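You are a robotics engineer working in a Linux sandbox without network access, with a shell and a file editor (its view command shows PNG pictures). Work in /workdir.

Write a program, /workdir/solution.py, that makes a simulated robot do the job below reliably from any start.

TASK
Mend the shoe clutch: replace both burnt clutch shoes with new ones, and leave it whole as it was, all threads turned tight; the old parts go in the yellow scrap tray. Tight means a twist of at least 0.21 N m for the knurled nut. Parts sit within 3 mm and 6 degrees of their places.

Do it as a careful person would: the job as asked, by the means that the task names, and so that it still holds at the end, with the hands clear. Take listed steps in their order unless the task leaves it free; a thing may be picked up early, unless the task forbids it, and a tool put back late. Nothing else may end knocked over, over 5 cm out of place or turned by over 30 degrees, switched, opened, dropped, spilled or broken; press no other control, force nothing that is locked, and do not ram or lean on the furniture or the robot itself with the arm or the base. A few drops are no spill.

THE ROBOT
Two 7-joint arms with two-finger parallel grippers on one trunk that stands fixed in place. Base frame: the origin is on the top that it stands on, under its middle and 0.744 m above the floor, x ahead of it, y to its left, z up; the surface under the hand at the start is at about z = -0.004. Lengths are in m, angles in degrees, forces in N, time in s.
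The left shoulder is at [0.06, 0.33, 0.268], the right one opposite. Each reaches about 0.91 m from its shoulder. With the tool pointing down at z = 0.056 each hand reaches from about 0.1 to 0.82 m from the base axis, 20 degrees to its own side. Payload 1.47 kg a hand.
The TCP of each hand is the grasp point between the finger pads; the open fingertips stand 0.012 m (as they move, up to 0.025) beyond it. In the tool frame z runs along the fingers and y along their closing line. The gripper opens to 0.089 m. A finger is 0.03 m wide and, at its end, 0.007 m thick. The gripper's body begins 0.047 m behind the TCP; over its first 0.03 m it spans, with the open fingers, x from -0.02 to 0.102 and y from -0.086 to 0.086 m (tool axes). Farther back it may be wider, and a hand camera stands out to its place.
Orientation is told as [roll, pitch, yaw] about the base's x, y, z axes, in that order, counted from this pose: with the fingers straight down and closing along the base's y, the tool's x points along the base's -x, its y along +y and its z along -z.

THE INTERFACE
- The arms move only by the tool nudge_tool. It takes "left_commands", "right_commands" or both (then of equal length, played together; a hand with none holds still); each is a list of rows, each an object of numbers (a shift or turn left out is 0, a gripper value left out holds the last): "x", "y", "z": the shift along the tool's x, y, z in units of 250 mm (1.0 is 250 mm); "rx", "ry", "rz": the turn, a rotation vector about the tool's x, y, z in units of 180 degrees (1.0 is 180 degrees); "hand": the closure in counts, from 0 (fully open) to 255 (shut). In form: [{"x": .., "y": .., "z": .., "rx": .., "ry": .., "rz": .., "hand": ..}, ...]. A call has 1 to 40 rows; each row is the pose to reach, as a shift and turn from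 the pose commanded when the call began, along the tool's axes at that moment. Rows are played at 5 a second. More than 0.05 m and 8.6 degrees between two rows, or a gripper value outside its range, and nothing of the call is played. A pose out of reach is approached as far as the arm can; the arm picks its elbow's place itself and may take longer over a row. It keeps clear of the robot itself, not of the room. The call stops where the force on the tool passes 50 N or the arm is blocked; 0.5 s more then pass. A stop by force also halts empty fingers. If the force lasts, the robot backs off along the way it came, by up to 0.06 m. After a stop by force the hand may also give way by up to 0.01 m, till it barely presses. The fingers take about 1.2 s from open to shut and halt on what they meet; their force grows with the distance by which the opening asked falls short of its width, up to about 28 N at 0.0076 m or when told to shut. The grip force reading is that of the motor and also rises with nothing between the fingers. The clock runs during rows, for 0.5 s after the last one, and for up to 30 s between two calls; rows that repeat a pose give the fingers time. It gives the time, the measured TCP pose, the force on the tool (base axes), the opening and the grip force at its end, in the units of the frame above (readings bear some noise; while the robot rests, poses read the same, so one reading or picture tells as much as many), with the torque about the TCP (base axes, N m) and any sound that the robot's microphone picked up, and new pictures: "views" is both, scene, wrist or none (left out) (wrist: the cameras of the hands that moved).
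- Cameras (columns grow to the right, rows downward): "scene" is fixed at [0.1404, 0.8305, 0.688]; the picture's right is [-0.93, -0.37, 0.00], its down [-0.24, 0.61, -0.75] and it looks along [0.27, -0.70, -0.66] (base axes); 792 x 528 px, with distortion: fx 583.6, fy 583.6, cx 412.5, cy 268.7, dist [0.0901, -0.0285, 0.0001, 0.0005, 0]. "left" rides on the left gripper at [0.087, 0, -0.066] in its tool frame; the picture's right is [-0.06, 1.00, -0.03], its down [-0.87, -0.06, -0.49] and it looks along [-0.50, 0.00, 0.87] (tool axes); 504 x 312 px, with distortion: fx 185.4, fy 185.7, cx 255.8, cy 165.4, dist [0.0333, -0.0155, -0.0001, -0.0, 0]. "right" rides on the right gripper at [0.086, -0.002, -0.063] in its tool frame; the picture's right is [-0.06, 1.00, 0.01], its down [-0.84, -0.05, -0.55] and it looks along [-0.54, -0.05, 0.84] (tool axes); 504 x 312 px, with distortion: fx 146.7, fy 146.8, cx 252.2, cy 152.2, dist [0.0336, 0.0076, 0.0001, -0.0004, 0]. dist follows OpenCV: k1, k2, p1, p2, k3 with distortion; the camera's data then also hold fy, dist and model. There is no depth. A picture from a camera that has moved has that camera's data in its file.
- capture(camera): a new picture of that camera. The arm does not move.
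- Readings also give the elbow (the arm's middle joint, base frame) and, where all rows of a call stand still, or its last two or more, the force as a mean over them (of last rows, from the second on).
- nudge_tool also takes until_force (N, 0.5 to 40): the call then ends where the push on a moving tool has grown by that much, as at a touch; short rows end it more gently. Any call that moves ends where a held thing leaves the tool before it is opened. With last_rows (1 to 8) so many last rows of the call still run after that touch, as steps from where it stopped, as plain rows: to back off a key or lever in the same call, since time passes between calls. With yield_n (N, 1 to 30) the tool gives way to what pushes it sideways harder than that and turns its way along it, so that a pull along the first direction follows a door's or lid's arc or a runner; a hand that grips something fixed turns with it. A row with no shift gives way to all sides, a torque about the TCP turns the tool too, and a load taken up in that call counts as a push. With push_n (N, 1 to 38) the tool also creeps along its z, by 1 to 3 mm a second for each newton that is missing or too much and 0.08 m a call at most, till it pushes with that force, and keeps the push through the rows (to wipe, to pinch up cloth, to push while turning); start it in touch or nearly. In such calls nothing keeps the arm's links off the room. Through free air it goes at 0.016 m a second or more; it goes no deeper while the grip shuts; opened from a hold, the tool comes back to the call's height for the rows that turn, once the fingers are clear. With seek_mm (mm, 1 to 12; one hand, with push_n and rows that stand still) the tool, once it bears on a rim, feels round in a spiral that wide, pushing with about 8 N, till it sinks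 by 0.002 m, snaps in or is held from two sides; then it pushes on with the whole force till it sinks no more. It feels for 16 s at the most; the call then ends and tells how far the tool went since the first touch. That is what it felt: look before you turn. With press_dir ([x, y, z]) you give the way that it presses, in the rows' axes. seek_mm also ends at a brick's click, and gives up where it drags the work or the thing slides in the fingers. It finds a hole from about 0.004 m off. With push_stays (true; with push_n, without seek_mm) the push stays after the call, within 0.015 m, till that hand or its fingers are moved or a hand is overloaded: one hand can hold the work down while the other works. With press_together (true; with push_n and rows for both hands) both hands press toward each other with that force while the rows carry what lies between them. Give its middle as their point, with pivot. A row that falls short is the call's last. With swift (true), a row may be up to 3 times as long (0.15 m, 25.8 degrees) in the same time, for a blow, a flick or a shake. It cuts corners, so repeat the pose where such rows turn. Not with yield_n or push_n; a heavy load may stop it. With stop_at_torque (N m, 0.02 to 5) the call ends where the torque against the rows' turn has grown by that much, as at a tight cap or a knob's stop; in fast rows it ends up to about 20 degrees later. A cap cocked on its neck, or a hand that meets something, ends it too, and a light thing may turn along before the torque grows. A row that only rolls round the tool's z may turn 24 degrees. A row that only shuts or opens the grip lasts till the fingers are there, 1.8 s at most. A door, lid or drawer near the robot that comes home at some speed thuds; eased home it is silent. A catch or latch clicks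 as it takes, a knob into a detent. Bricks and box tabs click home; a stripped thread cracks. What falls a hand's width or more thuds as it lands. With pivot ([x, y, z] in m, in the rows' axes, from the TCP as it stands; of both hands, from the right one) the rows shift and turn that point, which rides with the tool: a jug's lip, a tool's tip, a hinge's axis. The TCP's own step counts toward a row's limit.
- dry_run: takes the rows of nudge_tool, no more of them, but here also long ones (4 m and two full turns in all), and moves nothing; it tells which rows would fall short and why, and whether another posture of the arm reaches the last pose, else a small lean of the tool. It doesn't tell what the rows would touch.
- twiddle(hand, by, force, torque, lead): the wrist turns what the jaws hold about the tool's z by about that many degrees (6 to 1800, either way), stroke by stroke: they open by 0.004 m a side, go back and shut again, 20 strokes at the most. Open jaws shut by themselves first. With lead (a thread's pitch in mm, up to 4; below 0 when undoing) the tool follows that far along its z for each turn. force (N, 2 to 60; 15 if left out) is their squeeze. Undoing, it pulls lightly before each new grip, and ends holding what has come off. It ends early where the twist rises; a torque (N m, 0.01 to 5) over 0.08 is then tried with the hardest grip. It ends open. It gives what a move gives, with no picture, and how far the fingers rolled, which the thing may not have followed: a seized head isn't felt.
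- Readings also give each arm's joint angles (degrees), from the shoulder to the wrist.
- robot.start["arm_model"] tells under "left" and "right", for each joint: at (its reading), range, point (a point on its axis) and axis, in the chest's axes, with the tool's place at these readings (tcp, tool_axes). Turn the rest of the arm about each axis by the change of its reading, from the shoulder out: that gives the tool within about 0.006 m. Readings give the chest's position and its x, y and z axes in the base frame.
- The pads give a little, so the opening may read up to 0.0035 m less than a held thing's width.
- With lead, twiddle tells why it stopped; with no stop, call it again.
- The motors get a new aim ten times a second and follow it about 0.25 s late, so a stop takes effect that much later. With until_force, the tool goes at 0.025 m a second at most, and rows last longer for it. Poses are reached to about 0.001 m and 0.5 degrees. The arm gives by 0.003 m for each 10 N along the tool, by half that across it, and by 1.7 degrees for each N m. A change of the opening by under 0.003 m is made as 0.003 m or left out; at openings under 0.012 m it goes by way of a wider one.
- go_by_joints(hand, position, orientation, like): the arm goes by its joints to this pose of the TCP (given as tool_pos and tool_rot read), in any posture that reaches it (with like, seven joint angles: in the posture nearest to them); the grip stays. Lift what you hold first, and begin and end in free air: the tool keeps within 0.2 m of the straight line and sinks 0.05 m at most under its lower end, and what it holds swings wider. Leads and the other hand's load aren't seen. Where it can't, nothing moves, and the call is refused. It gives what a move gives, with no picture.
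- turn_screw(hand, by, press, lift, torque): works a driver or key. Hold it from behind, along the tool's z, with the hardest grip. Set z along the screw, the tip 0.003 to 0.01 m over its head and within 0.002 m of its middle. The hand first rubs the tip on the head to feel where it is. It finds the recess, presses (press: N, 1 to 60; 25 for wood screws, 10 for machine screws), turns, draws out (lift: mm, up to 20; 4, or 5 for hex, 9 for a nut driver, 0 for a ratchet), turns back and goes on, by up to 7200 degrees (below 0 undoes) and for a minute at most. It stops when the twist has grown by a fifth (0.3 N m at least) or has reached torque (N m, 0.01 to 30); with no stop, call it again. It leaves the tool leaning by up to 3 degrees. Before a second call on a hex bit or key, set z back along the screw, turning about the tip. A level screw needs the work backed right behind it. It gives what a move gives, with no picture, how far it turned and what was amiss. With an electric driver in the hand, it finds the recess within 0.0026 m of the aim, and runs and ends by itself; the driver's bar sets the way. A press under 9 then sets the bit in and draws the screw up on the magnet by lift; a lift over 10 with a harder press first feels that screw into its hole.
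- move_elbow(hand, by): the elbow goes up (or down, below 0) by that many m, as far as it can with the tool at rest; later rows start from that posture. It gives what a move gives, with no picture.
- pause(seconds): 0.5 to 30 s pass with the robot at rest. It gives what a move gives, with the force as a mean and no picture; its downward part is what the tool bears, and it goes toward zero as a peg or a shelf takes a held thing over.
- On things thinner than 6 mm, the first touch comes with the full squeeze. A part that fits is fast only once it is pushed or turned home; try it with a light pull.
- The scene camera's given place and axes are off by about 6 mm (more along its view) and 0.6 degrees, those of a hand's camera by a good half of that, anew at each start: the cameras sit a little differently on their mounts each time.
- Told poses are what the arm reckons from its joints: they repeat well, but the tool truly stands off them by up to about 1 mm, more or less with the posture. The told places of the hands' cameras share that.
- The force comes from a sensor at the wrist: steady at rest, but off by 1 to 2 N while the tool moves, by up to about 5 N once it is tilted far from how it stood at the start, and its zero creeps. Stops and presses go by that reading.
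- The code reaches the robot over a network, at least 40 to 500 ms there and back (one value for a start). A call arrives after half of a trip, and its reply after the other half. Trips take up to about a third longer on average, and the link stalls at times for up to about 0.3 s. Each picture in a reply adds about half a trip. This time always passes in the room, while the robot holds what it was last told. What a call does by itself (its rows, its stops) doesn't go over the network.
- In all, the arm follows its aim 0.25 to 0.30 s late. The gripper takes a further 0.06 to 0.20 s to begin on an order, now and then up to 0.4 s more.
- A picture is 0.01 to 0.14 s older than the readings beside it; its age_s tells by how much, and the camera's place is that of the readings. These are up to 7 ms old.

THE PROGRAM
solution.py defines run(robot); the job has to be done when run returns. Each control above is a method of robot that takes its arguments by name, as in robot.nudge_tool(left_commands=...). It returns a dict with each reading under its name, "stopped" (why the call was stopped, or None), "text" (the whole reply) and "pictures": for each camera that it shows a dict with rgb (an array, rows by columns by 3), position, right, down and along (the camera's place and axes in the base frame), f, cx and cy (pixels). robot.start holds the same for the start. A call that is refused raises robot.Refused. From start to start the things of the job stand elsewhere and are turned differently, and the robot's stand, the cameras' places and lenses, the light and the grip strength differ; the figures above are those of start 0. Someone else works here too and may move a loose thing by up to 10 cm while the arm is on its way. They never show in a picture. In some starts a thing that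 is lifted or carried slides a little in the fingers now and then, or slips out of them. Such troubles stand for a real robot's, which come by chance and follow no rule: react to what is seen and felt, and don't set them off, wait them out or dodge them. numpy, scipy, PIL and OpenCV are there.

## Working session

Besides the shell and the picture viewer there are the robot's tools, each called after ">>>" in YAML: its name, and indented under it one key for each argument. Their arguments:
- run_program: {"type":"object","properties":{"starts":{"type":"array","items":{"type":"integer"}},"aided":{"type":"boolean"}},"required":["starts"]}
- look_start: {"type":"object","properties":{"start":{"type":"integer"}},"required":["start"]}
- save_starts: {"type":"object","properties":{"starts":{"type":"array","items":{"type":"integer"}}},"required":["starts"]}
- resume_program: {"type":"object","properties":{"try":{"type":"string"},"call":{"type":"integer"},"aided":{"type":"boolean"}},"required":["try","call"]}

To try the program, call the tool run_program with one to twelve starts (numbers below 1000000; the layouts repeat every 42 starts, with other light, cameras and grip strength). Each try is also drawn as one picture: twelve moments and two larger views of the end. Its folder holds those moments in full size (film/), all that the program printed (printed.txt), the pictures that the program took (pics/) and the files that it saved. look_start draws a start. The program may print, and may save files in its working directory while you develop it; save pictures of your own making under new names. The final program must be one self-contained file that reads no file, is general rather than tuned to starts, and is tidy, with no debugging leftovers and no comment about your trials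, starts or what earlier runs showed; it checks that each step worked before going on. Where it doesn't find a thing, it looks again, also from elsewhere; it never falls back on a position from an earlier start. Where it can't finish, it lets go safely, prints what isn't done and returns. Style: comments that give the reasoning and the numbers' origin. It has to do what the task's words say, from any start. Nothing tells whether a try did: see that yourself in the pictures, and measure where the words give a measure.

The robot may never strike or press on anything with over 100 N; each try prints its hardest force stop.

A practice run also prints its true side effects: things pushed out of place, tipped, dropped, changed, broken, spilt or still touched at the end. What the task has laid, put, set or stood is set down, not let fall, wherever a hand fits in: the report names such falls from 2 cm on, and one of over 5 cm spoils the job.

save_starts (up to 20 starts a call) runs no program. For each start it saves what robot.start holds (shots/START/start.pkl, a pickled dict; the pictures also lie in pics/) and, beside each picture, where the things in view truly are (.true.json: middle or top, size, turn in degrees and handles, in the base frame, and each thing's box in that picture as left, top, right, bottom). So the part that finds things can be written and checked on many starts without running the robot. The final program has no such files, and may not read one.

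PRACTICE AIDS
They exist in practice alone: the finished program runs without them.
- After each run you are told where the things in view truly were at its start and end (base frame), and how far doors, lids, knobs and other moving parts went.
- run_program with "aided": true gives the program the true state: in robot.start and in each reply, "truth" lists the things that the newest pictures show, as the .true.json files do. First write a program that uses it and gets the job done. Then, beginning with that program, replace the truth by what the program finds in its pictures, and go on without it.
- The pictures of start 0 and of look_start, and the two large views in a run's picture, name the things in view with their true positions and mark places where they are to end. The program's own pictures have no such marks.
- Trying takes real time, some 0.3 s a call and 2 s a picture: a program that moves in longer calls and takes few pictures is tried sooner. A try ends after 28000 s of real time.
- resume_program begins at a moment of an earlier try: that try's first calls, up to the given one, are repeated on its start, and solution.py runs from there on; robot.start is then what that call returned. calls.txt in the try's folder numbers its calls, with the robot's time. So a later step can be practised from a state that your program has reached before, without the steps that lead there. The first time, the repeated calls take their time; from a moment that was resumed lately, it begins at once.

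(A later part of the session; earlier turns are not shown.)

```bash
cd /workdir && cat dev/src/00_head.py dev/src/10_shapes.py dev/src/20_vision.py
```

```text
"""Mend the shoe clutch: swap its two burnt shoes for new ones and build it up again.

The clutch is a stack on an upright shaft, in the order of the leaflet: three shoes on
pins, a side plate, a drum and a knurled nut. The robot takes the stack apart, lays the
burnt shoes in the scrap tray, fits the new ones and puts everything back. Each move is
done by the arm that has more room for it.

Every thing is found by matching a model of its edges to the pictures. Every way of an
arm is checked against these models before it is taken, and the last stretch toward any
contact is felt. A part is looked for afresh before each grip, and measured in the fingers
before it is fitted, since things may be moved and may slide.

Lengths are in mm, angles in degrees, forces in N; poses are 4 x 4 matrices.
"""
import functools
import itertools
from collections import namedtuple

import cv2
import numpy as np
from numpy.linalg import inv, norm
from scipy.sparse.csgraph import dijkstra
from scipy.spatial.distance import cdist
from scipy.spatial.transform import Rotation


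class Trouble(Exception):
    """A step that did not work, even after looking and trying again."""


class Slip(Trouble):
    """The jaws have lost what they held."""


# ----------------------------------------------------------------------------- geometry

DOWN = np.diag([-1.0, 1.0, -1.0, 1.0])  # the tool's axes at roll = pitch = yaw = 0


def wrap(angle, period=360):
    return (angle + period / 2) % period - period / 2


def turn(axis, angle):
    """Rotation matrices about axis 0, 1 or 2, for one angle or an array of them."""
    angle = np.radians(angle)
    i, j = (axis + 1) % 3, (axis + 2) % 3
    matrix = np.zeros(np.shape(angle) + (3, 3))
    matrix[..., axis, axis] = 1
    matrix[..., i, i] = matrix[..., j, j] = np.cos(angle)
    matrix[..., j, i] = np.sin(angle)
    matrix[..., i, j] = -np.sin(angle)
    return matrix


def frame(x=0.0, y=0.0, z=0.0, yaw=0.0, pitch=0.0, roll=0.0):
    pose = np.eye(4)
    pose[:3, :3] = turn(2, yaw) @ turn(1, pitch) @ turn(0, roll)
    pose[:3, 3] = x, y, z
    return pose


def change(six):
    """The pose given by a shift and a rotation vector."""
    pose = frame(*six[:3])
    pose[:3, :3] = cv2.Rodrigues(np.radians(np.asarray(six[3:], float)))[0]
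    return pose


def difference(a, b):
    """Shift and rotation vector that lead from pose a to pose b, in a's axes."""
    step = inv(a) @ b
    return np.r_[step[:3, 3], Rotation.from_matrix(step[:3, :3]).as_rotvec(degrees=True)]


def apply(pose, points):
    """Carry points (n x 3) along with a pose, or with each of a stack of poses."""
    return points @ np.swapaxes(pose[..., :3, :3], -1, -2) + pose[..., None, :3, 3]


def raised(pose, height):
    return frame(z=height) @ pose


def heading(pose):
    return np.degrees(np.arctan2(pose[1, 0], pose[0, 0]))


def tilt(pose):
    return np.degrees(np.arccos(np.clip(pose[2, 2], -1, 1)))


def apart(a, b):
    """Level distance between two poses."""
    return norm(a[:2, 3] - b[:2, 3])


def alike(a, b, distance, angle):
    six = difference(a, b)
    return norm(six[:3]) < distance and norm(six[3:]) < angle


def polar(radius, angle, z=0.0):
    return np.array([radius * np.cos(np.radians(angle)), radius * np.sin(np.radians(angle)), z])


def both_ways(limit, step):
    return np.arange(-limit, limit + step / 2, step)


def unit(vectors):
    return vectors / np.maximum(norm(vectors, axis=-1, keepdims=True), 1e-9)


# ------------------------------------------------------------------------------- shapes

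class Solid:
    """A prism between two heights, over a rectangle (half sides) grown by a radius.

    It may be bored out, cut down to a sector (half angle) and set at a pose of its own.
    """

    def __init__(self, low, high, radius=0, half=(0, 0), bore=0, sector=0, at=np.eye(4)):
        self.low, self.high, self.radius, self.half = low, high, radius, half
        self.bore, self.sector, self.at, self.inward = bore, sector, at, inv(at)

    def _distance(self, points):
        x, y, z = points[..., 0], np.abs(points[..., 1]), points[..., 2]
        dx, dy = np.abs(x) - self.half[0], y - self.half[1]
        core = np.hypot(np.maximum(dx, 0), np.maximum(dy, 0)) + np.minimum(np.maximum(dx, dy), 0)
        side = core - self.radius
        if self.bore:
            side = np.maximum(side, self.bore - core)
        if self.sector:
            cos, sin, _ = polar(1, self.sector)
            side = np.maximum(side, y * cos - x * sin)
        up = np.maximum(self.low - z, z - self.high)
        inside = np.minimum(np.maximum(side, up), 0)
        return np.hypot(np.maximum(side, 0), np.maximum(up, 0)) + inside

    def distance(self, points):
        """Distance of points from the surface, below 0 inside."""
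        return self._distance(apply(self.inward, points))

    def hides(self, points, eye):
        """Which points lie behind this solid: their rays are sampled inside its bounding box."""
        points = apply(self.inward, points)
        rays = apply(self.inward, eye[None]) - points
        wide, deep = self.half[0] + self.radius, self.half[1] + self.radius
        box = np.array([[[-wide, -deep, self.low]], [[wide, deep, self.high]]])
        cuts = (box - points) / np.where(rays == 0, 1e-9, rays)
        enter, leave = cuts.min(0).max(1).clip(0, 1), cuts.max(0).min(1).clip(0, 1)
        hit = leave > enter + 1e-4
        if hit.any():
            steps = np.linspace(enter[hit], leave[hit], 14)[1:-1, :, None]
            hit[hit] = (self._distance(points[hit] + steps * rays[hit]) < -0.3).any(0)
        return hit

    def flanks(self, eye):
        """The two lines along which a round solid turns out of sight."""
        x, y, _ = apply(self.inward, eye[None])[0]
        toward = np.degrees(np.arctan2(y, x))
        aside = np.degrees(np.arccos(self.radius / max(np.hypot(x, y), self.radius)))
        ends = [[polar(self.radius, angle, z) for z in (self.low, self.high)]
                for angle in (toward - aside, toward + aside)]
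        return np.vstack([line(*apply(self.at, np.array(pair))) for pair in ends])


def line(a, b, step=2.0):
    """A straight edge as rows of a point and a direction, short of its blurred corners."""
    a, b = np.asarray(a, float), np.asarray(b, float)
    along = unit(b - a)
    points = np.linspace(a + 1.5 * along, b - 1.5 * along, max(2, int(norm(b - a) / step)))
    return np.hstack([points, np.tile(along, (len(points), 1))])


def arc(radius, z, start=0, end=360, centre=(0, 0, 0), step=2.0):
    """A level round edge as rows of a point and a direction."""
    count = max(2, int(np.radians(abs(end - start)) * radius / step))
    angles = start + (end - start) * (np.arange(count) + 0.5) / count
    return np.array([np.r_[polar(radius, a, z) + centre, polar(1, a + 90)] for a in angles])


def outline(corners, step=2.0):
    return np.vstack([line(corners[i - 1], corners[i], step) for i in range(len(corners))])


def rectangle(x, y, z):
    return np.array([[x, y, z], [-x, y, z], [-x, -y, z], [x, -y, z]], float)


def rounded_rectangle(x, y, radius, z):
    centres, edges = rectangle(x, y, 0), []
    for i, centre in enumerate(centres):
        out = polar(radius, 90 * i, z)
        edges += [arc(radius, z, 90 * i, 90 * i + 90, centre, 4),
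                  line(centres[i - 1] + out, centre + out, 4)]
    return np.vstack(edges)


class Shape:
    """What a thing fills (solids and round rods) and the edges that a picture shows of it.

    It looks the same again when it is turned by its period.
    """

    def __init__(self, solids=(), rods=(), edges=(), period=360):
        self.solids, self.rods, self.period = [*solids, *rods], rods, period
        self.edges = np.vstack([np.empty((0, 6)), *edges])
        self.radius = norm(self.edges[:, :2], axis=1).max(initial=0)

    def distance(self, pose, points):
        local = apply(inv(pose), points)
        return np.min([solid.distance(local) for solid in self.solids], axis=0)

    def hides(self, pose, points, eye):
        local = apply(inv(pose), np.vstack([points, eye]))
        return np.any([solid.hides(local[:-1], local[-1]) for solid in self.solids], axis=0)


class Balls:
    """A rough shape: rows of (x, y, z, radius) in the base frame, whatever the pose."""

    def __init__(self, balls):
        self.centres, self.radii = balls[:, :3], balls[:, 3]

    def distance(self, pose, points):
        gaps = cdist(points.reshape(-1, 3), self.centres) - self.radii
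        return gaps.min(1, initial=np.inf).reshape(points.shape[:-1])

    def hides(self, pose, points, eye):
        along = unit(points - eye) @ (self.centres - eye).T
        aside = ((self.centres - eye) ** 2).sum(1) - along ** 2
        before = (along > 0) & (along < norm(points - eye, axis=1)[:, None])
        return (before & (aside < self.radii ** 2)).any(1)


# The sizes below are those of the parts, as measured with the jaws and the hand camera.
# Each shape has its origin under its middle, at the height of its foot.
PIN_CIRCLE = 38.5                  # radius on which all six pins stand
PIVOT_PIN, STOP_PIN = -40, 30      # angles of a shoe's tall and short pin from its middle
SHOE_MIDDLE = 35                   # from the shaft to the middle of a seated shoe
SLOTS = (0, 120, 240)              # angles of the three shoes on the hub
HUB_TOP, PIVOT_TOP, SHAFT_TOP = 34, 60.5, 96
PLATE_SEAT, DRUM_SEAT, NUT_SEAT = 54, 35.7, 83.3
PITCH = 1.25                       # rise of the nut in one turn
TRAY_FLOOR, TRAY_RIM = 4, 28


def shoe_shape(lining):
    """A ring sector with two pin holes and a lining that reaches out to the given radius."""
    inner, outer, end, lined, top = 26, 49, 52, 35, 20
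    axis = np.array([-SHOE_MIDDLE, 0, 0])

    def point(radius, angle, z):
        return polar(radius, angle, z) + axis

    edges = [arc(radius, top, centre=point(PIN_CIRCLE, angle, 0), step=1.7)
             for radius, angle in ((4.3, PIVOT_PIN), (4.3, STOP_PIN))]
    for z in (0, top):
        edges += [arc(inner, z, 3 - end, end - 3, axis), arc(lining, z, -30, 30, axis)]
        for side in (1, -1):
            edges += [line(point(inner, side * end, z), point(outer, side * end, z)),
                      arc(outer, z, side * (lined + 3), side * (end - 2), axis)]
    edges += [line(point(radius, angle, 0), point(radius, angle, top))
              for radius in (inner, outer) for angle in (end, -end)]
    if lining > outer + 3:  # only a thick lining stands apart from the shoe's own rim
        edges.append(arc(outer, top, -lined, lined, axis))
    return Shape([Solid(0, top, outer, bore=inner, sector=end, at=frame(*axis)),
                  Solid(0, top, lining, bore=outer - 3, sector=lined, at=frame(*axis))],
                 edges=edges)


def hub_shape():
    """The disc with the shaft, and a tall and a short pin for each shoe."""
    rods = [Solid(HUB_TOP, 70, 7.5), Solid(70, SHAFT_TOP, 6.25)]
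    edges = [arc(51.8, HUB_TOP, step=4), arc(5.8, SHAFT_TOP)]
    for slot, (angle, top) in itertools.product(SLOTS, ((PIVOT_PIN, PIVOT_TOP), (STOP_PIN, 48))):
        centre = polar(PIN_CIRCLE, slot + angle)
        rods.append(Solid(HUB_TOP, top, 3.7, at=frame(*centre)))
        edges.append(arc(2.5, top, centre=centre))
    return Shape([Solid(HUB_TOP - 6, HUB_TOP, 52), Solid(11, HUB_TOP, 25)], rods, edges, 120)


def base_shape():
    """The square green plate with its four hexagon bolts."""
    bolts = [outline([corner + polar(5.75, 30 + 60 * i) for i in range(6)])
             for corner in rectangle(55, 55, 15.7)]
    heads = [Solid(0, 15.7, 5, at=frame(*corner)) for corner in rectangle(55, 55, 0)]
    return Shape([Solid(0, 11.2, half=(65, 65))] + heads,
                 edges=[outline(rectangle(64.9, 64.9, z), 4) for z in (0, 11.2)] + bolts, period=180)


def leaflet_shape():
    """A board that leans back from the front edge of its flat foot."""
    board = frame(y=-96.5, roll=-30)
    face = apply(board, np.array([[210, 0, 2], [-210, 0, 2], [-210, 0, 306], [210, 0, 306]]))
    return Shape([Solid(0, 306, half=(210, 2), at=board @ frame(y=2)), Solid(0, 3, half=(210, 96))],
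                 edges=[outline(face, 8), outline(rectangle(210, 96, 3), 8)])


NEW_SHOE, BURNT_SHOE = shoe_shape(54), shoe_shape(51)
HUB, BASE, LEAFLET = hub_shape(), base_shape(), leaflet_shape()
PLATE = Shape([Solid(0, 3, 47.5)], [Solid(3, 12.5, 17)],
              [arc(47.5, 2.9, step=3), arc(16.9, 12.3, step=3), arc(8.5, 12.3)]
              + [arc(4.5, 2.9, centre=polar(PIN_CIRCLE, slot + PIVOT_PIN), step=1.2)
                 for slot in SLOTS], period=120)
DRUM = Shape([], [Solid(0, 33.9, 57.9), Solid(33.9, 47.6, 16)],
             [arc(57.7, 33.9, step=4), arc(57.9, 0.5, step=6), arc(15.8, 47.6, step=3)]
             + [arc(11.05, 33.9, centre=polar(39, 60 * i), step=3) for i in range(6)], period=60)
NUT = Shape([], [Solid(0, 13, 15)], [arc(14.8, 13), arc(14.8, 0), arc(6.4, 13, step=1.5)], 1)
TRAY = Shape([Solid(0, TRAY_FLOOR, 12, (63, 48)), Solid(0, TRAY_RIM, 12, (63, 48), bore=7)],
             edges=[rounded_rectangle(63, 48, 12, z) for z in (1, TRAY_RIM)], period=180)
SMALL = (BASE, HUB, NEW_SHOE, BURNT_SHOE, PLATE, DRUM, NUT, TRAY)

OPEN = 88.9  # the jaws' full opening


def fingertips(gap):
    """How far the tips stand beyond the TCP: 12 mm when open, and they swing on 55 mm links."""
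    return 12 + np.sqrt(55 ** 2 - (gap / 2 - 9) ** 2) - np.sqrt(55 ** 2 - (OPEN / 2 - 9) ** 2)


@functools.lru_cache(maxsize=None)
def hand_shape(gap):
    """The hand in its tool frame; its edges are those of the pads that face the camera."""
    tip, wide = fingertips(gap) - 1.5, 14.8  # the tips are rounded, so they look a little short
    solids, edges = [Solid(-200, -90, 25, (15, 30)), Solid(-90, -47, half=(20, 45))], []
    for side in (1, -1):
        face, back = side * gap / 2, side * (gap / 2 + 7.5)
        for low, high, half in ((42, 0, (wide, 3.75)), (50, 10, (12, 8)), (100, 42, (20, 22))):
            solids.append(Solid(tip - low, tip - high, half=half, at=frame(y=face + side * half[1])))
        edges += [line((x, y, tip - length), (x, y, tip))
                  for x, y, length in ((wide, face, 28), (-wide, face, 28), (wide, back, 16))]
        edges += [line((wide - 3, face, tip), (3 - wide, face, tip)),
                  line((wide, face + side, tip), (wide, back - side, tip), 1)]
    return Shape(solids, edges=edges)


class Thing:
    """A shape at the pose where it was last seen or left."""

    def __init__(self, name, shape, pose=np.eye(4)):
        self.name, self.shape, self.pose = name, shape, pose

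    def distance(self, points):
        return self.shape.distance(self.pose, points)


# ------------------------------------------------------------------------------- vision

def told_camera(picture):
    """The camera's pose as its picture tells it: x to the right, y down, z along the view."""
    pose = frame(*np.asarray(picture["position"]) * 1000)
    axes = np.array([picture["right"], picture["down"], picture["along"]]).T
    pose[:3, :3] = Rotation.from_matrix(axes).as_matrix()
    return pose


def sample(image, pixels, how=cv2.INTER_LINEAR):
    """The image's values at a two-dimensional array of pixel places; 0 outside."""
    return cv2.remap(image, pixels.astype(np.float32), None, how)


def edge_field(image, floor):
    """Each pixel's edge as (cos, sin) of twice its normal's angle, 0 where the image is flat.

    Twice the angle makes light-to-dark and dark-to-light alike, and all steps well over the
    floor count alike, so a match depends on neither the light nor the background.
    """
    dx, dy = cv2.Scharr(image, -1, 1, 0) / 32, cv2.Scharr(image, -1, 0, 1) / 32
    xx, yy, xy = (dx * dx).sum(2), (dy * dy).sum(2), (dx * dy).sum(2)
    return np.dstack([xx - yy, 2 * xy]) / (xx + yy + np.float32(floor ** 2))[..., None]


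def doubled(normals):
    x, y = normals[..., 0], normals[..., 1]
    return np.stack([x * x - y * y, 2 * x * y], -1)


class Shot:
    """A picture with its camera, and the parts of the robot that stood in its view."""

    def __init__(self, picture, robot_parts, arm=None):
        self.data, self.told, self.robot_parts = picture, told_camera(picture), robot_parts
        self.arm, self.hand = arm, arm and arm.hand()
        self.image = cv2.GaussianBlur(np.asarray(picture["rgb"], np.float32), (0, 0), 0.6)
        # Most of a picture is flat, so its lower slopes tell its grain.
        slopes = norm(cv2.Scharr(self.image, -1, 1, 0) / 32, axis=2)
        self.grain = max(0.8, float(np.percentile(slopes[self.image.max(2) < 250], 40)))

    @property
    def camera(self):
        return self.told @ self.arm.camera_error if self.arm else self.told

    def field(self):
        return edge_field(self.image, 2.5 * self.grain)

    def project(self, points):
        """Pixel places of points; those far out of view land far outside the picture."""
        x, y, z = np.moveaxis(apply(inv(self.camera), points), -1, 0)
        z = np.maximum(z, np.hypot(x, y) / 2.4 + 1e-6)  # the lens model holds no farther out
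        x, y = x / z, y / z
        k1, k2, p1, p2, k3 = self.data.get("dist", np.zeros(5))
        r = x * x + y * y
        limit = np.minimum(r, 1.6 * (self.image.shape[1] / 2 / self.data["f"]) ** 2)
        gain = 1 + limit * (k1 + limit * (k2 + limit * k3))
        u = x * gain + 2 * p1 * x * y + p2 * (r + 2 * x * x)
        v = y * gain + 2 * p2 * x * y + p1 * (r + 2 * y * y)
        fx, fy = self.data["f"], self.data.get("fy", self.data["f"])
        return np.stack([fx * u + self.data["cx"], fy * v + self.data["cy"]], -1)

    def sees(self, points, things, but=None):
        """Which points are in the picture and hidden by neither the things nor the robot."""
        pixels = self.project(points)
        seen = ((pixels > 3) & (pixels < np.array(self.image.shape[1::-1]) - 4)).all(1)
        for thing in [*things, *(part for part in self.robot_parts if part.shape is not but)]:
            if seen.any():
                seen[seen] = ~thing.shape.hides(thing.pose, points[seen], self.camera[:3, 3])
        return seen

    def edges(self, shape, pose, others):
        """The edges of a shape that show, and their share of those that face the camera."""
        eye = (inv(pose) @ self.camera)[:3, 3]
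        edges = np.vstack([shape.edges] + [rod.flanks(eye) for rod in shape.rods])
        end_on = np.abs((unit(eye - edges[:, :3]) * edges[:, 3:]).sum(1)) > 0.93
        edges = edges[~end_on & ~shape.hides(np.eye(4), edges[:, :3], eye)]
        seen = self.sees(apply(pose, edges[:, :3]), others, but=shape)
        return edges[seen], seen.sum() / max(len(seen), 1)

    def trace(self, edges, pose):
        """Pixel places and normals of edges, at one pose or at a stack of poses."""
        pixels = self.project(apply(pose, edges[:, :3]))
        along = unit(self.project(apply(pose, edges[:, :3] + 0.1 * edges[:, 3:])) - pixels)
        return pixels, np.stack([along[..., 1], -along[..., 0]], -1)

    def agreement(self, edges, poses, blur=0.0):
        """How well edges lie on the picture's at each pose: near 0 by chance, at most 1."""
        if len(edges) < 8:
            return np.zeros(len(poses))
        field = cv2.GaussianBlur(self.field, (0, 0), blur) if blur else self.field
        pixels, normals = self.trace(edges, np.asarray(poses))
        return (sample(field, pixels) * doubled(normals)).sum(2).mean(1)

    def match(self, edges, pose, width):
        """For each edge point the picture's edge nearby: its place, its normal and a weight."""
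        pixels, normals = self.trace(edges, pose)
        offsets = np.arange(-width - 1, width + 1.01, 0.25)
        across = pixels[:, None] + offsets[:, None] * normals[:, None]
        along = (normals[:, ::-1] * [-1, 1])[:, None]
        profile = sum(sample(self.image, across + a * along, cv2.INTER_CUBIC)
                      for a in (-0.8, 0, 0.8)) / 3
        slope, offsets = norm(profile[:, 4:] - profile[:, :-4], axis=2), offsets[3:-3]
        before, here, after = slope[:, :-2], slope[:, 1:-1], slope[:, 2:]
        peaks = np.where((here >= before) & (here > after), here, 0)
        best = (np.sqrt(peaks) * np.exp(-0.5 * (offsets / width) ** 2)).argmax(1)
        at = np.arange(len(best)), best
        bend = np.minimum(before[at] - 2 * here[at] + after[at], -1e-6)
        offset = offsets[best] + np.clip(0.125 * (before[at] - after[at]) / bend, -0.2, 0.2)
        weight = np.sqrt(np.clip((peaks[at] / self.grain - 1.8) / 8, 0, 1))
        return pixels + offset[:, None] * normals, normals, weight

    def colour(self, points, things=()):
        """The middle colour of those points that show, as logarithms, or None."""
        points = points[self.sees(points, things)]
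        if len(points) < 3:
            return None
        return np.log(np.median(sample(self.image, self.project(points)[None])[0], axis=0) + 4)


# A shape as one picture shows it: place gives its pose from some unknowns; others may hide it.
View = namedtuple("View", "shot shape place others")


def scan(views, *values):
    """Of all combinations of values for the unknowns, the one that suits the pictures best."""
    trials = np.array(list(itertools.product(*values)), float)
    score = np.zeros(len(trials))
    for shot, shape, place, others in views:
        edges, share = shot.edges(shape, place(np.zeros(len(values))), others)
        score += share * shot.agreement(edges, [place(trial) for trial in trials], blur=1.2)
    return trials[score.argmax()] * score.any()


def sweep(shots, shape, pose, others, shifts, lifts, yaws):
    """The pose on a grid round a rough guess that suits the pictures best."""
    views = [View(shot, shape, lambda values: pose @ frame(*values), others) for shot in shots]
    return pose @ frame(*scan(views, shifts, shifts, lifts, yaws))


def fit(views, spread, widths=(4, 2.5, 1.5), first=0):
    """Find the unknowns that lay the shapes' edges on the pictures' edges.

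    spread tells how far each unknown may lie from 0. The search for edges begins at the first
    guess and narrows through the widths (pixels), and stray edges count less and less.
    """
    spread = np.asarray(spread, float)
    unknowns = first + np.zeros(len(spread))
    for width in widths:
        matches = []
        for shot, shape, place, others in views:
            edges, _ = shot.edges(shape, place(unknowns), others)
            if len(edges):
                matches.append((shot, place, edges[:, :3],
                                *shot.match(edges, place(unknowns), width)))
        if not matches:
            break

        def misses(values):
            return np.concatenate([
                weight * ((shot.project(apply(place(values), points)) - found) * normals).sum(1)
                for shot, place, points, found, normals, weight in matches])

        miss = misses(unknowns)
        slopes = np.stack([(misses(unknowns + 0.01 * one) - miss) / 0.01
                           for one in np.eye(len(spread))], 1)
        step = np.zeros(len(spread))
        for scale in width * np.array([1, 0.6, 0.4, 0.3, 0.25, 0.25]):
            trust = 1 / (1 + ((miss + slopes @ step) / scale) ** 2)
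            step = np.linalg.solve(slopes.T @ (slopes * trust[:, None]) + np.diag(spread ** -2),
                                   -slopes.T @ (trust * miss) - unknowns / spread ** 2)
        unknowns = unknowns + step
    return unknowns


# How far a first guess may be off: shifts and turns in the shape's own axes.
LYING = (6, 6, 0.3, 0.02, 0.02, 8)
LEVEL = (6, 6, 6, 0.02, 0.02, 8)
GRIPPED = (3, 0.5, 3, 0.7, 5, 5)  # in the tool's axes: the pads allow little across them
BOLTED = (1.5, 1.5, 0.3, 0.02, 0.02, 0.7)
CAMERA_SPREAD = (3.5, 3.5, 4, 0.35, 0.35, 0.35)


def refine(shots, shape, pose, others, spread=LYING, widths=(4, 2.5, 1.5)):
    """The pose near a first guess at which a shape fits the pictures best."""
    def place(six):
        return pose @ change(six)

    return place(fit([View(shot, shape, place, others) for shot in shots], spread, widths))


def evidence(shots, shape, pose, others):
    """How surely the pictures show a shape at a pose; less so where most of it is hidden."""
    score = seen = 0
    for shot in shots:
        edges, share = shot.edges(shape, pose, others)
        score, seen = score + share ** 2 * shot.agreement(edges, [pose])[0], seen + share ** 2
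    return score / max(seen, 0.45 * np.sqrt(len(shots)))


def search(shots, shape, centre, others, reach, cell, count):
    """The likeliest poses of a shape that lies within reach of a point and at its height.

    Each picture is redrawn as a map at the heights of the shape's upper level edges. There
    those edges have their true form wherever the shape lies, so one correlation for each yaw
    tries all places.
    """
    xs, ys = (middle + np.arange(-reach - shape.radius, reach + shape.radius, cell)
              for middle in centre[:2])
    grid = np.stack([*np.meshgrid(xs, ys), np.full((len(ys), len(xs)), centre[2])], -1)
    upper = shape.edges[(shape.edges[:, 2] > 2) & (np.abs(shape.edges[:, 5]) < 0.1)]
    layers = []
    for level in np.unique(upper[:, 2].round()):
        field, views = np.zeros(grid.shape[:2] + (2,), np.float32), np.float32(1)
        coarse = grid[2::5, 2::5] + [0, 0, level]
        for shot in shots:
            pixels = shot.project(grid + [0, 0, level])
            shown = shot.sees(coarse.reshape(-1, 3), others).reshape(coarse.shape[:2])
            inside = cv2.resize(np.float32(shown), grid.shape[1::-1])
            inside *= sample(np.ones(shot.image.shape[:2], np.float32), pixels)
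            scale = norm(np.gradient(pixels, axis=0), axis=2)[inside > 0]  # pixels to a cell
            if scale.size:
                scale = float(np.median(scale))
                image = sample(cv2.GaussianBlur(shot.image, (0, 0), 0.4 * scale), pixels)
                inside = cv2.erode(inside, np.ones((5, 5)))[..., None]
                field += edge_field(image, 3 * shot.grain * scale) * inside
                views = views + inside
        field = cv2.GaussianBlur(field / np.sqrt(views), (0, 0), 0.8)
        layers.append((field, upper[upper[:, 2].round() == level]))
    half = int(shape.radius / cell) + 2
    best, best_yaw = np.full(grid.shape[:2], -np.inf, np.float32), np.zeros(grid.shape[:2])
    for yaw in np.arange(0, shape.period, np.degrees(1.5 * cell / shape.radius)):
        score = 0
        for field, edges in layers:
            cells = np.round(edges[:, :3] @ turn(2, yaw).T / cell).astype(int) + half
            pattern = np.zeros((2 * half + 1, 2 * half + 1, 2), np.float32)
            np.add.at(pattern, (cells[:, 1], cells[:, 0]),
                      doubled(edges[:, 3:] @ turn(2, yaw + 90).T))
            score = score + sum(
                cv2.filter2D(field[..., i], -1, pattern[..., i], borderType=cv2.BORDER_CONSTANT)
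                for i in (0, 1))
        best_yaw[score > best] = yaw
        best = np.maximum(best, score)
    rows, columns = np.nonzero(best >= cv2.dilate(best, np.ones((7, 7))))
    order = np.argsort(-best[rows, columns])[:count]
    return [frame(*grid[r, c], best_yaw[r, c]) for r, c in zip(rows[order], columns[order])]


def rank(shots, shape, guesses, others, **how):
    """The guesses refined, as (evidence, pose), the surest first."""
    poses = [refine(shots, shape, guess, others, **how) for guess in guesses]
    return sorted(((evidence(shots, shape, pose, others), pose) for pose in poses),
                  key=lambda pair: -pair[0])
```

```bash
cd /workdir && cat dev/src/30_arm.py
```

```text
# --------------------------------------------------------------------------------- arms

# The arm's build, read off robot.start["arm_model"]: the joints turn about z, y, z, y, z, y, z
# in turn, and these vectors lead from the shoulder to the elbow, the wrist and the TCP.
UPPER_ARM, FOREARM, HAND = np.array([[52.5, 0, 293], [-77.5, 0, 342.5], [-76, 0, 246.8]])
# Within these angles the elbow stays up and the wrist unflipped, so that a straight move of
# the joints leads from any such posture to any other without folding the arm onto itself.
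EASY_LOW, EASY_HIGH = np.array([[-175, -80, -80, 0, -100, -5, -175],
                                [175, 118, 80, 181, 100, 150, 175]])
COLUMN = 74         # how far the robot's own guard keeps the hand from a shoulder's upright axis
MARGIN = 12         # free room wanted round everything on the way between two places
GIVE = 0.15         # mm that the arm yields to a newton across the tool

# Balls (x, y, z, radius) over the right arm's housings; the left arm is its mirror image.
SHOULDER_BALLS = np.array([[0, 75, 0, 58], [0, 70, 95, 58], [0, 0, 100, 58], [0, 0, 200, 66]])
FOREARM_BALLS = np.array([[0, 0, 0, 56], [0, -70, 0, 56], [-77, -65, 0, 56], [-77, 0, 0, 56],
                          [-77, 0, 70, 50], [-77, 0, 140, 50], [-77, -10, 205, 50],
                          [-77, -35, 275, 52]])
WRIST_BALLS = np.array([[0, 0, 0, 48], [0, -50, 0, 46], [-10, 0, -45, 50]])

# The camera mast between the arms: foot, neck, bracket and the pole that leans back.
MAST = Thing("mast", Shape([Solid(-15, 55, 52), Solid(55, 125, 38),
                            Solid(100, 135, 28, (55, 0), at=frame(x=-32)),
                            Solid(0, 800, 20, at=frame(x=-22, z=120, pitch=-12))]))


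@functools.lru_cache(maxsize=None)
def hand_balls(gap):
    """Balls (x, y, z, radius) that cover the hand: the first ten the fingers, then the rest."""
    tip, half = fingertips(gap), gap / 2
    finger = [(x, half + 3.5, tip - 4.5, 4.5) for x in (-11, 0, 11)]
    finger += [(x, half + 7, tip - 20, 8) for x in (-8, 8)]
    knuckle = [(0, half + 9, tip - 40, 15), (0, half + 24, tip - 62, 18),
               (0, half / 2 + 28, -70, 20), (0, 14, -108, 42)]
    mirrored = [(x, side * y, z, r) for x, y, z, r in finger + knuckle for side in (1, -1)]
    camera = [(90, 0, -70, 26), (60, 0, -105, 22), (-42, 0, -95, 24)]
    return np.array(mirrored + camera + [(0, 0, z, 48) for z in (-150, -190, -230, -270)])


class Arm:
    """One arm: its readings, its kinematics and its calls to the robot."""

    def __init__(self, robot, side):
        self.robot, self.side = robot, side
        model = robot.start["arm_model"][side]
        self.shoulder = (np.array(robot.start["chest position"]) + model["point"][0]) * 1000
        self.signs = np.where(np.arange(7) % 2, 1, np.sign(model["axis"][0][2]))
        self.low, self.high = np.clip(np.array(model["range"], float).T, EASY_LOW, EASY_HIGH)
        x, y, z = self.shoulder
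        foot = [Solid(-15, z + 55, COLUMN), Solid(-15, 3, half=(88, 66), at=frame(x=-15))]
        self.column = Thing("column", Shape(foot), frame(x, y))
        self.core = Thing("arm", Shape([Solid(z, z + 330, 80)]), frame(x, y))  # never quite free
        self.camera_error = np.eye(4)    # from the camera's told pose to its true one
        self.held = self.in_hand = None  # the thing in the jaws, and its pose in the tool frame
        self.held_width = 0
        self.asides = []                 # postures in which it can wait for the other arm
        self.read(robot.start)

    def read(self, reply):
        def value(name):
            return np.array(reply[f"{self.side}_{name}"], float)

        self.tool = frame(*value("tool_pos") * 1000, *value("tool_rot")[::-1]) @ DOWN
        self.joints, self.gap = value("joint angles"), round(float(value("finger_gap")) * 1000, 1)
        self.force = value("wrist_force")
        self.twist = -value("torque") @ self.tool[:3, 2]  # what the hand exerts round its axis
        self.stopped = reply.get("stopped")
        if self.held:
            self.held.pose = self.tool @ self.in_hand
            if self.gap < self.held_width - 12:  # the jaws are told to shut, so they close on air
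                lost, self.held = self.held, None
                raise Slip(f"the {lost.name} slipped out of the fingers")

    def carry(self, thing, in_hand):
        self.held, self.in_hand, self.held_width = thing, in_hand, self.gap
        thing.pose = self.tool @ in_hand

    # Kinematics

    def postures(self, pose, last_joint):
        """Joint angles for a tool pose, one row for each angle of the last joint; NaN if none.

        With that joint fixed the wrist's place is known. Its distance from the shoulder gives
        the elbow's angle, its direction joints 5 and 6, and what is left the shoulder's three.
        """
        last = last_joint * self.signs[6]
        wrist = pose[:3, :3] @ turn(2, -last - 180)
        reach = (pose[:3, 3] - self.shoulder) @ wrist - HAND  # shoulder to wrist, wrist's axes
        upper, fore = norm(UPPER_ARM), norm(FOREARM)
        found = []
        with np.errstate(invalid="ignore"):
            bend = np.arccos(((reach ** 2).sum(1) - upper ** 2 - fore ** 2) / (2 * upper * fore))
            q4 = np.degrees(bend + np.arcsin(UPPER_ARM[0] / upper) - np.arcsin(FOREARM[0] / fore))
            same = turn(1, -q4) @ UPPER_ARM + FOREARM  # the same reach in the forearm's axes
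            swing = np.arccos(same[:, 2] / np.hypot(reach[:, 0], reach[:, 2]))
            for flip in (1, -1):
                q6 = np.degrees(flip * swing - np.arctan2(reach[:, 0], reach[:, 2]))
                x, y, _ = np.einsum("nij,nj->in", turn(1, q6), reach)
                q5 = np.degrees(np.arctan2(0, same[:, 0]) - np.arctan2(y, x))
                rest = wrist @ turn(1, -q6) @ turn(2, -q5) @ turn(1, -q4)
                over = np.where(rest[:, 2, 0] > 0, -1, 1)  # the way that keeps joint 3 within 90
                shoulder = np.degrees([np.arctan2(over * rest[:, 1, 2], over * rest[:, 0, 2]),
                                       over * np.arccos(rest[:, 2, 2]),
                                       np.arctan2(over * rest[:, 2, 1], -over * rest[:, 2, 0])])
                found.append(np.stack([*shoulder, q4, wrap(q5), wrap(q6), last], 1))
        return np.where(np.abs(found[0][:, 4:5]) < np.abs(found[1][:, 4:5]), *found) * self.signs

    def strain(self, joints):
        """How awkward postures are: elbow swung aside or joints near their ends (inf beyond)."""
        room = np.nan_to_num(np.minimum(joints - self.low, self.high - joints))
        tight = np.clip(np.array([20, 15, 20, 12, 22, 15, 20]) - room, 0, None).sum(-1)
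        stretched = np.clip(50 - joints[..., 3], 0, None)  # the elbow is straight at 23 degrees
        cost = 0.5 * np.abs(joints[..., 2]) + 0.3 * np.abs(joints[..., 4]) + 4 * (tight + stretched)
        return np.where((room.min(-1) > 4) & (stretched < 15), cost, np.inf)

    def skeleton(self, joints):
        """The tool's poses, and the balls over the arm from the shoulder to the wrist."""
        q = np.moveaxis(np.asarray(joints) * self.signs, -1, 0)
        shoulder_axes = turn(2, q[0]) @ turn(1, q[1])
        upper_axes = shoulder_axes @ turn(2, q[2])
        fore_axes = upper_axes @ turn(1, q[3])
        wrist_axes = fore_axes @ turn(2, q[4]) @ turn(1, q[5])
        elbow = self.shoulder + upper_axes @ UPPER_ARM
        wrist = elbow + fore_axes @ FOREARM
        tool = np.zeros(wrist.shape[:-1] + (4, 4))
        tool[..., :3, :3], tool[..., 3, 3] = wrist_axes @ turn(2, q[6] + 180), 1
        tool[..., :3, 3] = wrist + wrist_axes @ HAND
        parts = ((self.shoulder, shoulder_axes, SHOULDER_BALLS), (elbow, fore_axes, FOREARM_BALLS),
                 (wrist, wrist_axes, WRIST_BALLS))
        centres = [joint[..., None, :] + balls[:, :3] * [1, self.signs[0], 1] @ axes.swapaxes(-1, -2)
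                   for joint, axes, balls in parts]
        return tool, np.concatenate(centres, -2), np.concatenate([part[2][:, 3] for part in parts])

    def hand(self):
        return Thing("hand", hand_shape(self.gap), self.tool)

    def limbs(self, joints, with_hand=True):
        """The arm in a posture, for the other arm to avoid or for pictures to leave out."""
        tool, centres, radii = self.skeleton(joints)
        hand = hand_balls(OPEN)[:None if with_hand else 0]
        balls = np.c_[np.vstack([centres, apply(tool, hand[:, :3])]), np.r_[radii, hand[:, 3] + 10]]
        return Thing("arm", Balls(balls))

    # Calls

    def play(self, rows, **options):
        """Play rows, each a shift and turn from the present pose and an opening or None."""
        commands = []
        for six, gap in rows:
            scaled = np.asarray(six, float) / [250, 250, 250, 180, 180, 180]
            commands.append(dict(zip(("x", "y", "z", "rx", "ry", "rz"), scaled.tolist())))
            if gap is not None:
                commands[-1]["hand"] = int(np.clip(round(255 * (1 - gap / OPEN)), 0, 255))
        self.read(self.robot.nudge_tool(**{f"{self.side}_commands": commands}, **options))

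    def jaws(self, gap):
        """Open or shut the jaws; the further rows give them time and the force as a mean."""
        self.play([(np.zeros(6), gap)] * 3)

    def glide(self, target, gap=None):
        """Go straight to a pose through free air, easing in and out so as to end at rest."""
        six = difference(self.tool, target)
        count = int(np.clip(np.ceil(max(norm(six[:3]) / 20, norm(six[3:]) / 5)), 1, 38))
        shares = (1 - np.cos(np.linspace(0, np.pi, count + 1)[1:])) / 2
        self.play([(share * six, gap) for share in [*shares, 1]])

    def feel(self, target, force, slow=0.0):
        """Go straight toward a pose; tells whether a push of that force ended it early.

        A stop takes 0.25 s, so the last (slow) mm are crept at 7.5 mm/s: a touch there
        overshoots by 2 mm, or 6 N.
        """
        six = difference(self.tool, target)
        length = max(norm(six[:3]), norm(six[3:]), 0.1)
        left = np.r_[np.arange(0, slow, 1.5), np.arange(slow, length, max(5, length / 25))]
        self.play([(six * (1 - way / length), None) for way in left[left < length][::-1]],
                  until_force=force)
        return bool(self.stopped)

    def swing(self, joints):
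        """Go to a posture by the joints; tells whether the robot took the call."""
        tool = self.skeleton(joints)[0]
        angles = Rotation.from_matrix((tool @ DOWN)[:3, :3]).as_euler("xyz", degrees=True)
        try:
            self.read(self.robot.go_by_joints(hand=self.side, position=(tool[:3, 3] / 1000).tolist(),
                                              orientation=angles.tolist(), like=joints.tolist()))
        except self.robot.Refused:
            return False
        if self.stopped:
            raise Trouble(f"the {self.side} arm was stopped on its way: {self.stopped}")
        return True

    def seek(self):
        """Feel round for the hole or pin on whose rim the held thing bears."""
        self.play([(np.zeros(6), None)] * 3, push_n=8, seek_mm=3)

    def roll(self, angle, rise, opening=None, step=22, **options):
        """Rise a little and roll the hand; with an opening, let go for that and grip anew."""
        angles = np.linspace(0, angle, int(np.ceil(abs(angle) / step)) + 1)
        rows = [([0, 0, -rise, 0, 0, part], opening) for part in angles]
        if opening:
            rows = [(np.zeros(6), opening), *rows, rows[-1]]
        self.play(rows + [(rows[-1][0], 0)] * 3, **options)

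    def give_way(self, free_force, share=1.0):
        """Step aside as far as the arm is bent by a level push; tells the step."""
        step = np.r_[share * GIVE * (self.force - free_force)[:2], 0]
        if norm(step) > 0.2:
            self.glide(frame(*step) @ self.tool)
        return step


Choice = namedtuple("Choice", "cost index postures")


class Room:
    """The free space for one arm, with its jaws at some opening and maybe a load in them.

    The fingers and the load may touch the things named as near; all else keeps off everything.
    """

    def __init__(self, arm, things, level, gap, load=None, near=()):
        self.arm, self.things, self.level, self.near = arm, things, level, near
        self.balls = hand_balls(round(gap))
        self.touching = np.arange(len(self.balls)) < 10
        if load:
            shape, in_hand = load
            points = apply(in_hand, shape.edges[::len(shape.edges) // 40 + 1, :3])
            self.balls = np.vstack([self.balls, np.c_[points, np.ones(len(points))]])
            self.touching = np.r_[self.touching, np.ones(len(points), bool)]

    def around_hand(self, tools):
        """Room round the hand at each pose: to the things, and to the robot's own body."""
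        centres, radii = apply(tools, self.balls[:, :3]), self.balls[:, 3]
        over = centres[..., 2] - radii - self.level
        room = (over[:, ~self.touching] if self.near else over).min(1)
        for thing in self.things:
            which = ~self.touching if thing in self.near else slice(None)
            room = np.minimum(room, (thing.distance(centres[:, which]) - radii[which]).min(1))
        own = np.minimum(self.arm.column.distance(centres), MAST.distance(centres)) - radii
        return room, own.min(1)

    def around_arm(self, joints):
        """The same for the links behind the hand, in each posture."""
        _, centres, radii = self.arm.skeleton(joints)
        room = (centres[..., 2] - radii).min(1) - self.level - 120  # well over all small things
        for thing in self.things:
            if thing.shape not in SMALL:
                room = np.minimum(room, (thing.distance(centres) - radii).min(1))
        wrist = slice(-len(WRIST_BALLS) - 2, None)
        own = [(MAST.distance(centres) - radii).min(1),
               (self.arm.column.distance(centres[:, wrist]) - radii[wrist] + 12).min(1)]
        return room, np.min(own, axis=0)

    def choose(self, options, start=None):
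        """The best of the options, with the postures at its poses, or None.

        An option is (cost, poses): the hand is to pass through these poses with its last joint
        at one angle. Tight room, awkward postures and the way from the start add to its cost.
        """
        def crowding(room, own):
            cost = 3 * np.clip(20 - room, 0, None) + 4 * np.clip(12 - own, 0, None)
            return np.where((room > 1) & (own > 1), cost, np.inf)

        if not options:
            return None
        stack = np.array([pose for _, poses in options for pose in poses])
        bounds = np.cumsum([0] + [len(poses) for _, poses in options])[:-1]
        costs = np.maximum.reduceat(crowding(*self.around_hand(stack)), bounds)
        costs += [cost for cost, _ in options]
        best, last_joint = Choice(np.inf, None, None), np.arange(-170, 171, 2.0)
        for index in np.argsort(costs, kind="stable"):
            if costs[index] >= best.cost:
                break
            joints = np.stack([self.arm.postures(pose, last_joint) for pose in options[index][1]], 1)
            total = costs[index] + self.arm.strain(joints).max(1)
            if start is not None:
                total += 0.1 * np.abs(np.nan_to_num(joints[:, 0]) - start).max(1)
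            order = [i for i in np.argsort(total)[:24] if total[i] < best.cost]
            if order:
                tight = crowding(*self.around_arm(joints[order].reshape(-1, 7)))
                total = total[order] + tight.reshape(len(order), -1).max(1)
                if total.min() < best.cost:
                    best = Choice(total.min(), index, joints[order[total.argmin()]])
        return best if np.isfinite(best.cost) else None

    def spare(self, joints):
        """Room beyond what a free move needs, to things and to the robot, in each posture."""
        hand, arm = self.around_hand(self.arm.skeleton(joints)[0]), self.around_arm(joints)
        return np.minimum(hand, arm).T - [MARGIN, 8]

    def _passable(self, a, b, allowed):
        joints = np.linspace(a, b, int(np.abs(b - a).max() / 2) + 3)
        path = self.arm.skeleton(joints)[0][:, :3, 3]
        # go_by_joints refuses ways that stray by 200 mm or sink by 50 mm.
        strays = norm(path - np.linspace(path[0], path[-1], len(path)), axis=1).max() > 160
        sinks = min(path[0, 2], path[-1, 2]) - path[:, 2].min() > 35
        return not strays and not sinks and (self.spare(joints) > allowed).all()

    def route(self, start, goal, seed=0):
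        """Postures that lead on to the goal by free straight moves of the joints, or None.

        The stations to choose from lie over both ends and scattered between them. The
        shortest chain is checked leg by leg, and blocked legs are struck out.
        """
        allowed = np.minimum(self.spare(np.array([start, goal])).min(0) - 1, 0)
        if not seed and self._passable(start, goal, allowed):
            return [goal]
        over = [self.arm.postures(raised(self.arm.skeleton(end)[0], height), end[6:])[0]
                for height in (40, 90, 160, 240) for end in (start, goal)]
        stations = np.array([s for s in (start, goal, *over) if np.isfinite(s).all()])
        chance = np.random.default_rng(seed)
        a, b = stations[chance.integers(len(stations), size=(2, 400))]
        scatter = chance.normal(size=(400, 7)) * chance.uniform(0, 25, (400, 1))
        extra = np.vstack([stations[2:], a + chance.random((400, 1)) * (b - a) + scatter])
        upright = self.arm.skeleton(extra)[0][:, 2, 2] < -0.8  # a load hangs, at 37 degrees at most
        usable = upright & np.isfinite(self.arm.strain(extra)) & (self.spare(extra) > allowed).all(1)
        stations = np.vstack([start, goal, extra[usable][:150]])
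        legs = np.abs(stations[:, None] - stations)
        legs = legs.max(2) + 0.3 * legs.mean(2) + 45  # a call costs as long as 45 degrees of way
        legs[:, 2:] += 0.3 * self.arm.strain(stations[2:])
        legs[0, 1] = legs[1, 0] = 0
        free = set()
        for _ in range(400):
            before = dijkstra(legs, indices=0, return_predecessors=True)[1]
            if before[1] < 0:
                break
            chain = [1]
            while chain[0]:
                chain.insert(0, before[chain[0]])
            for i, j in zip(chain, chain[1:]):
                if (i, j) not in free and not self._passable(stations[i], stations[j], allowed):
                    legs[i, j] = legs[j, i] = 0
                    break
                free.add((i, j))
            else:
                return list(stations[chain[1:]])
        return None
```

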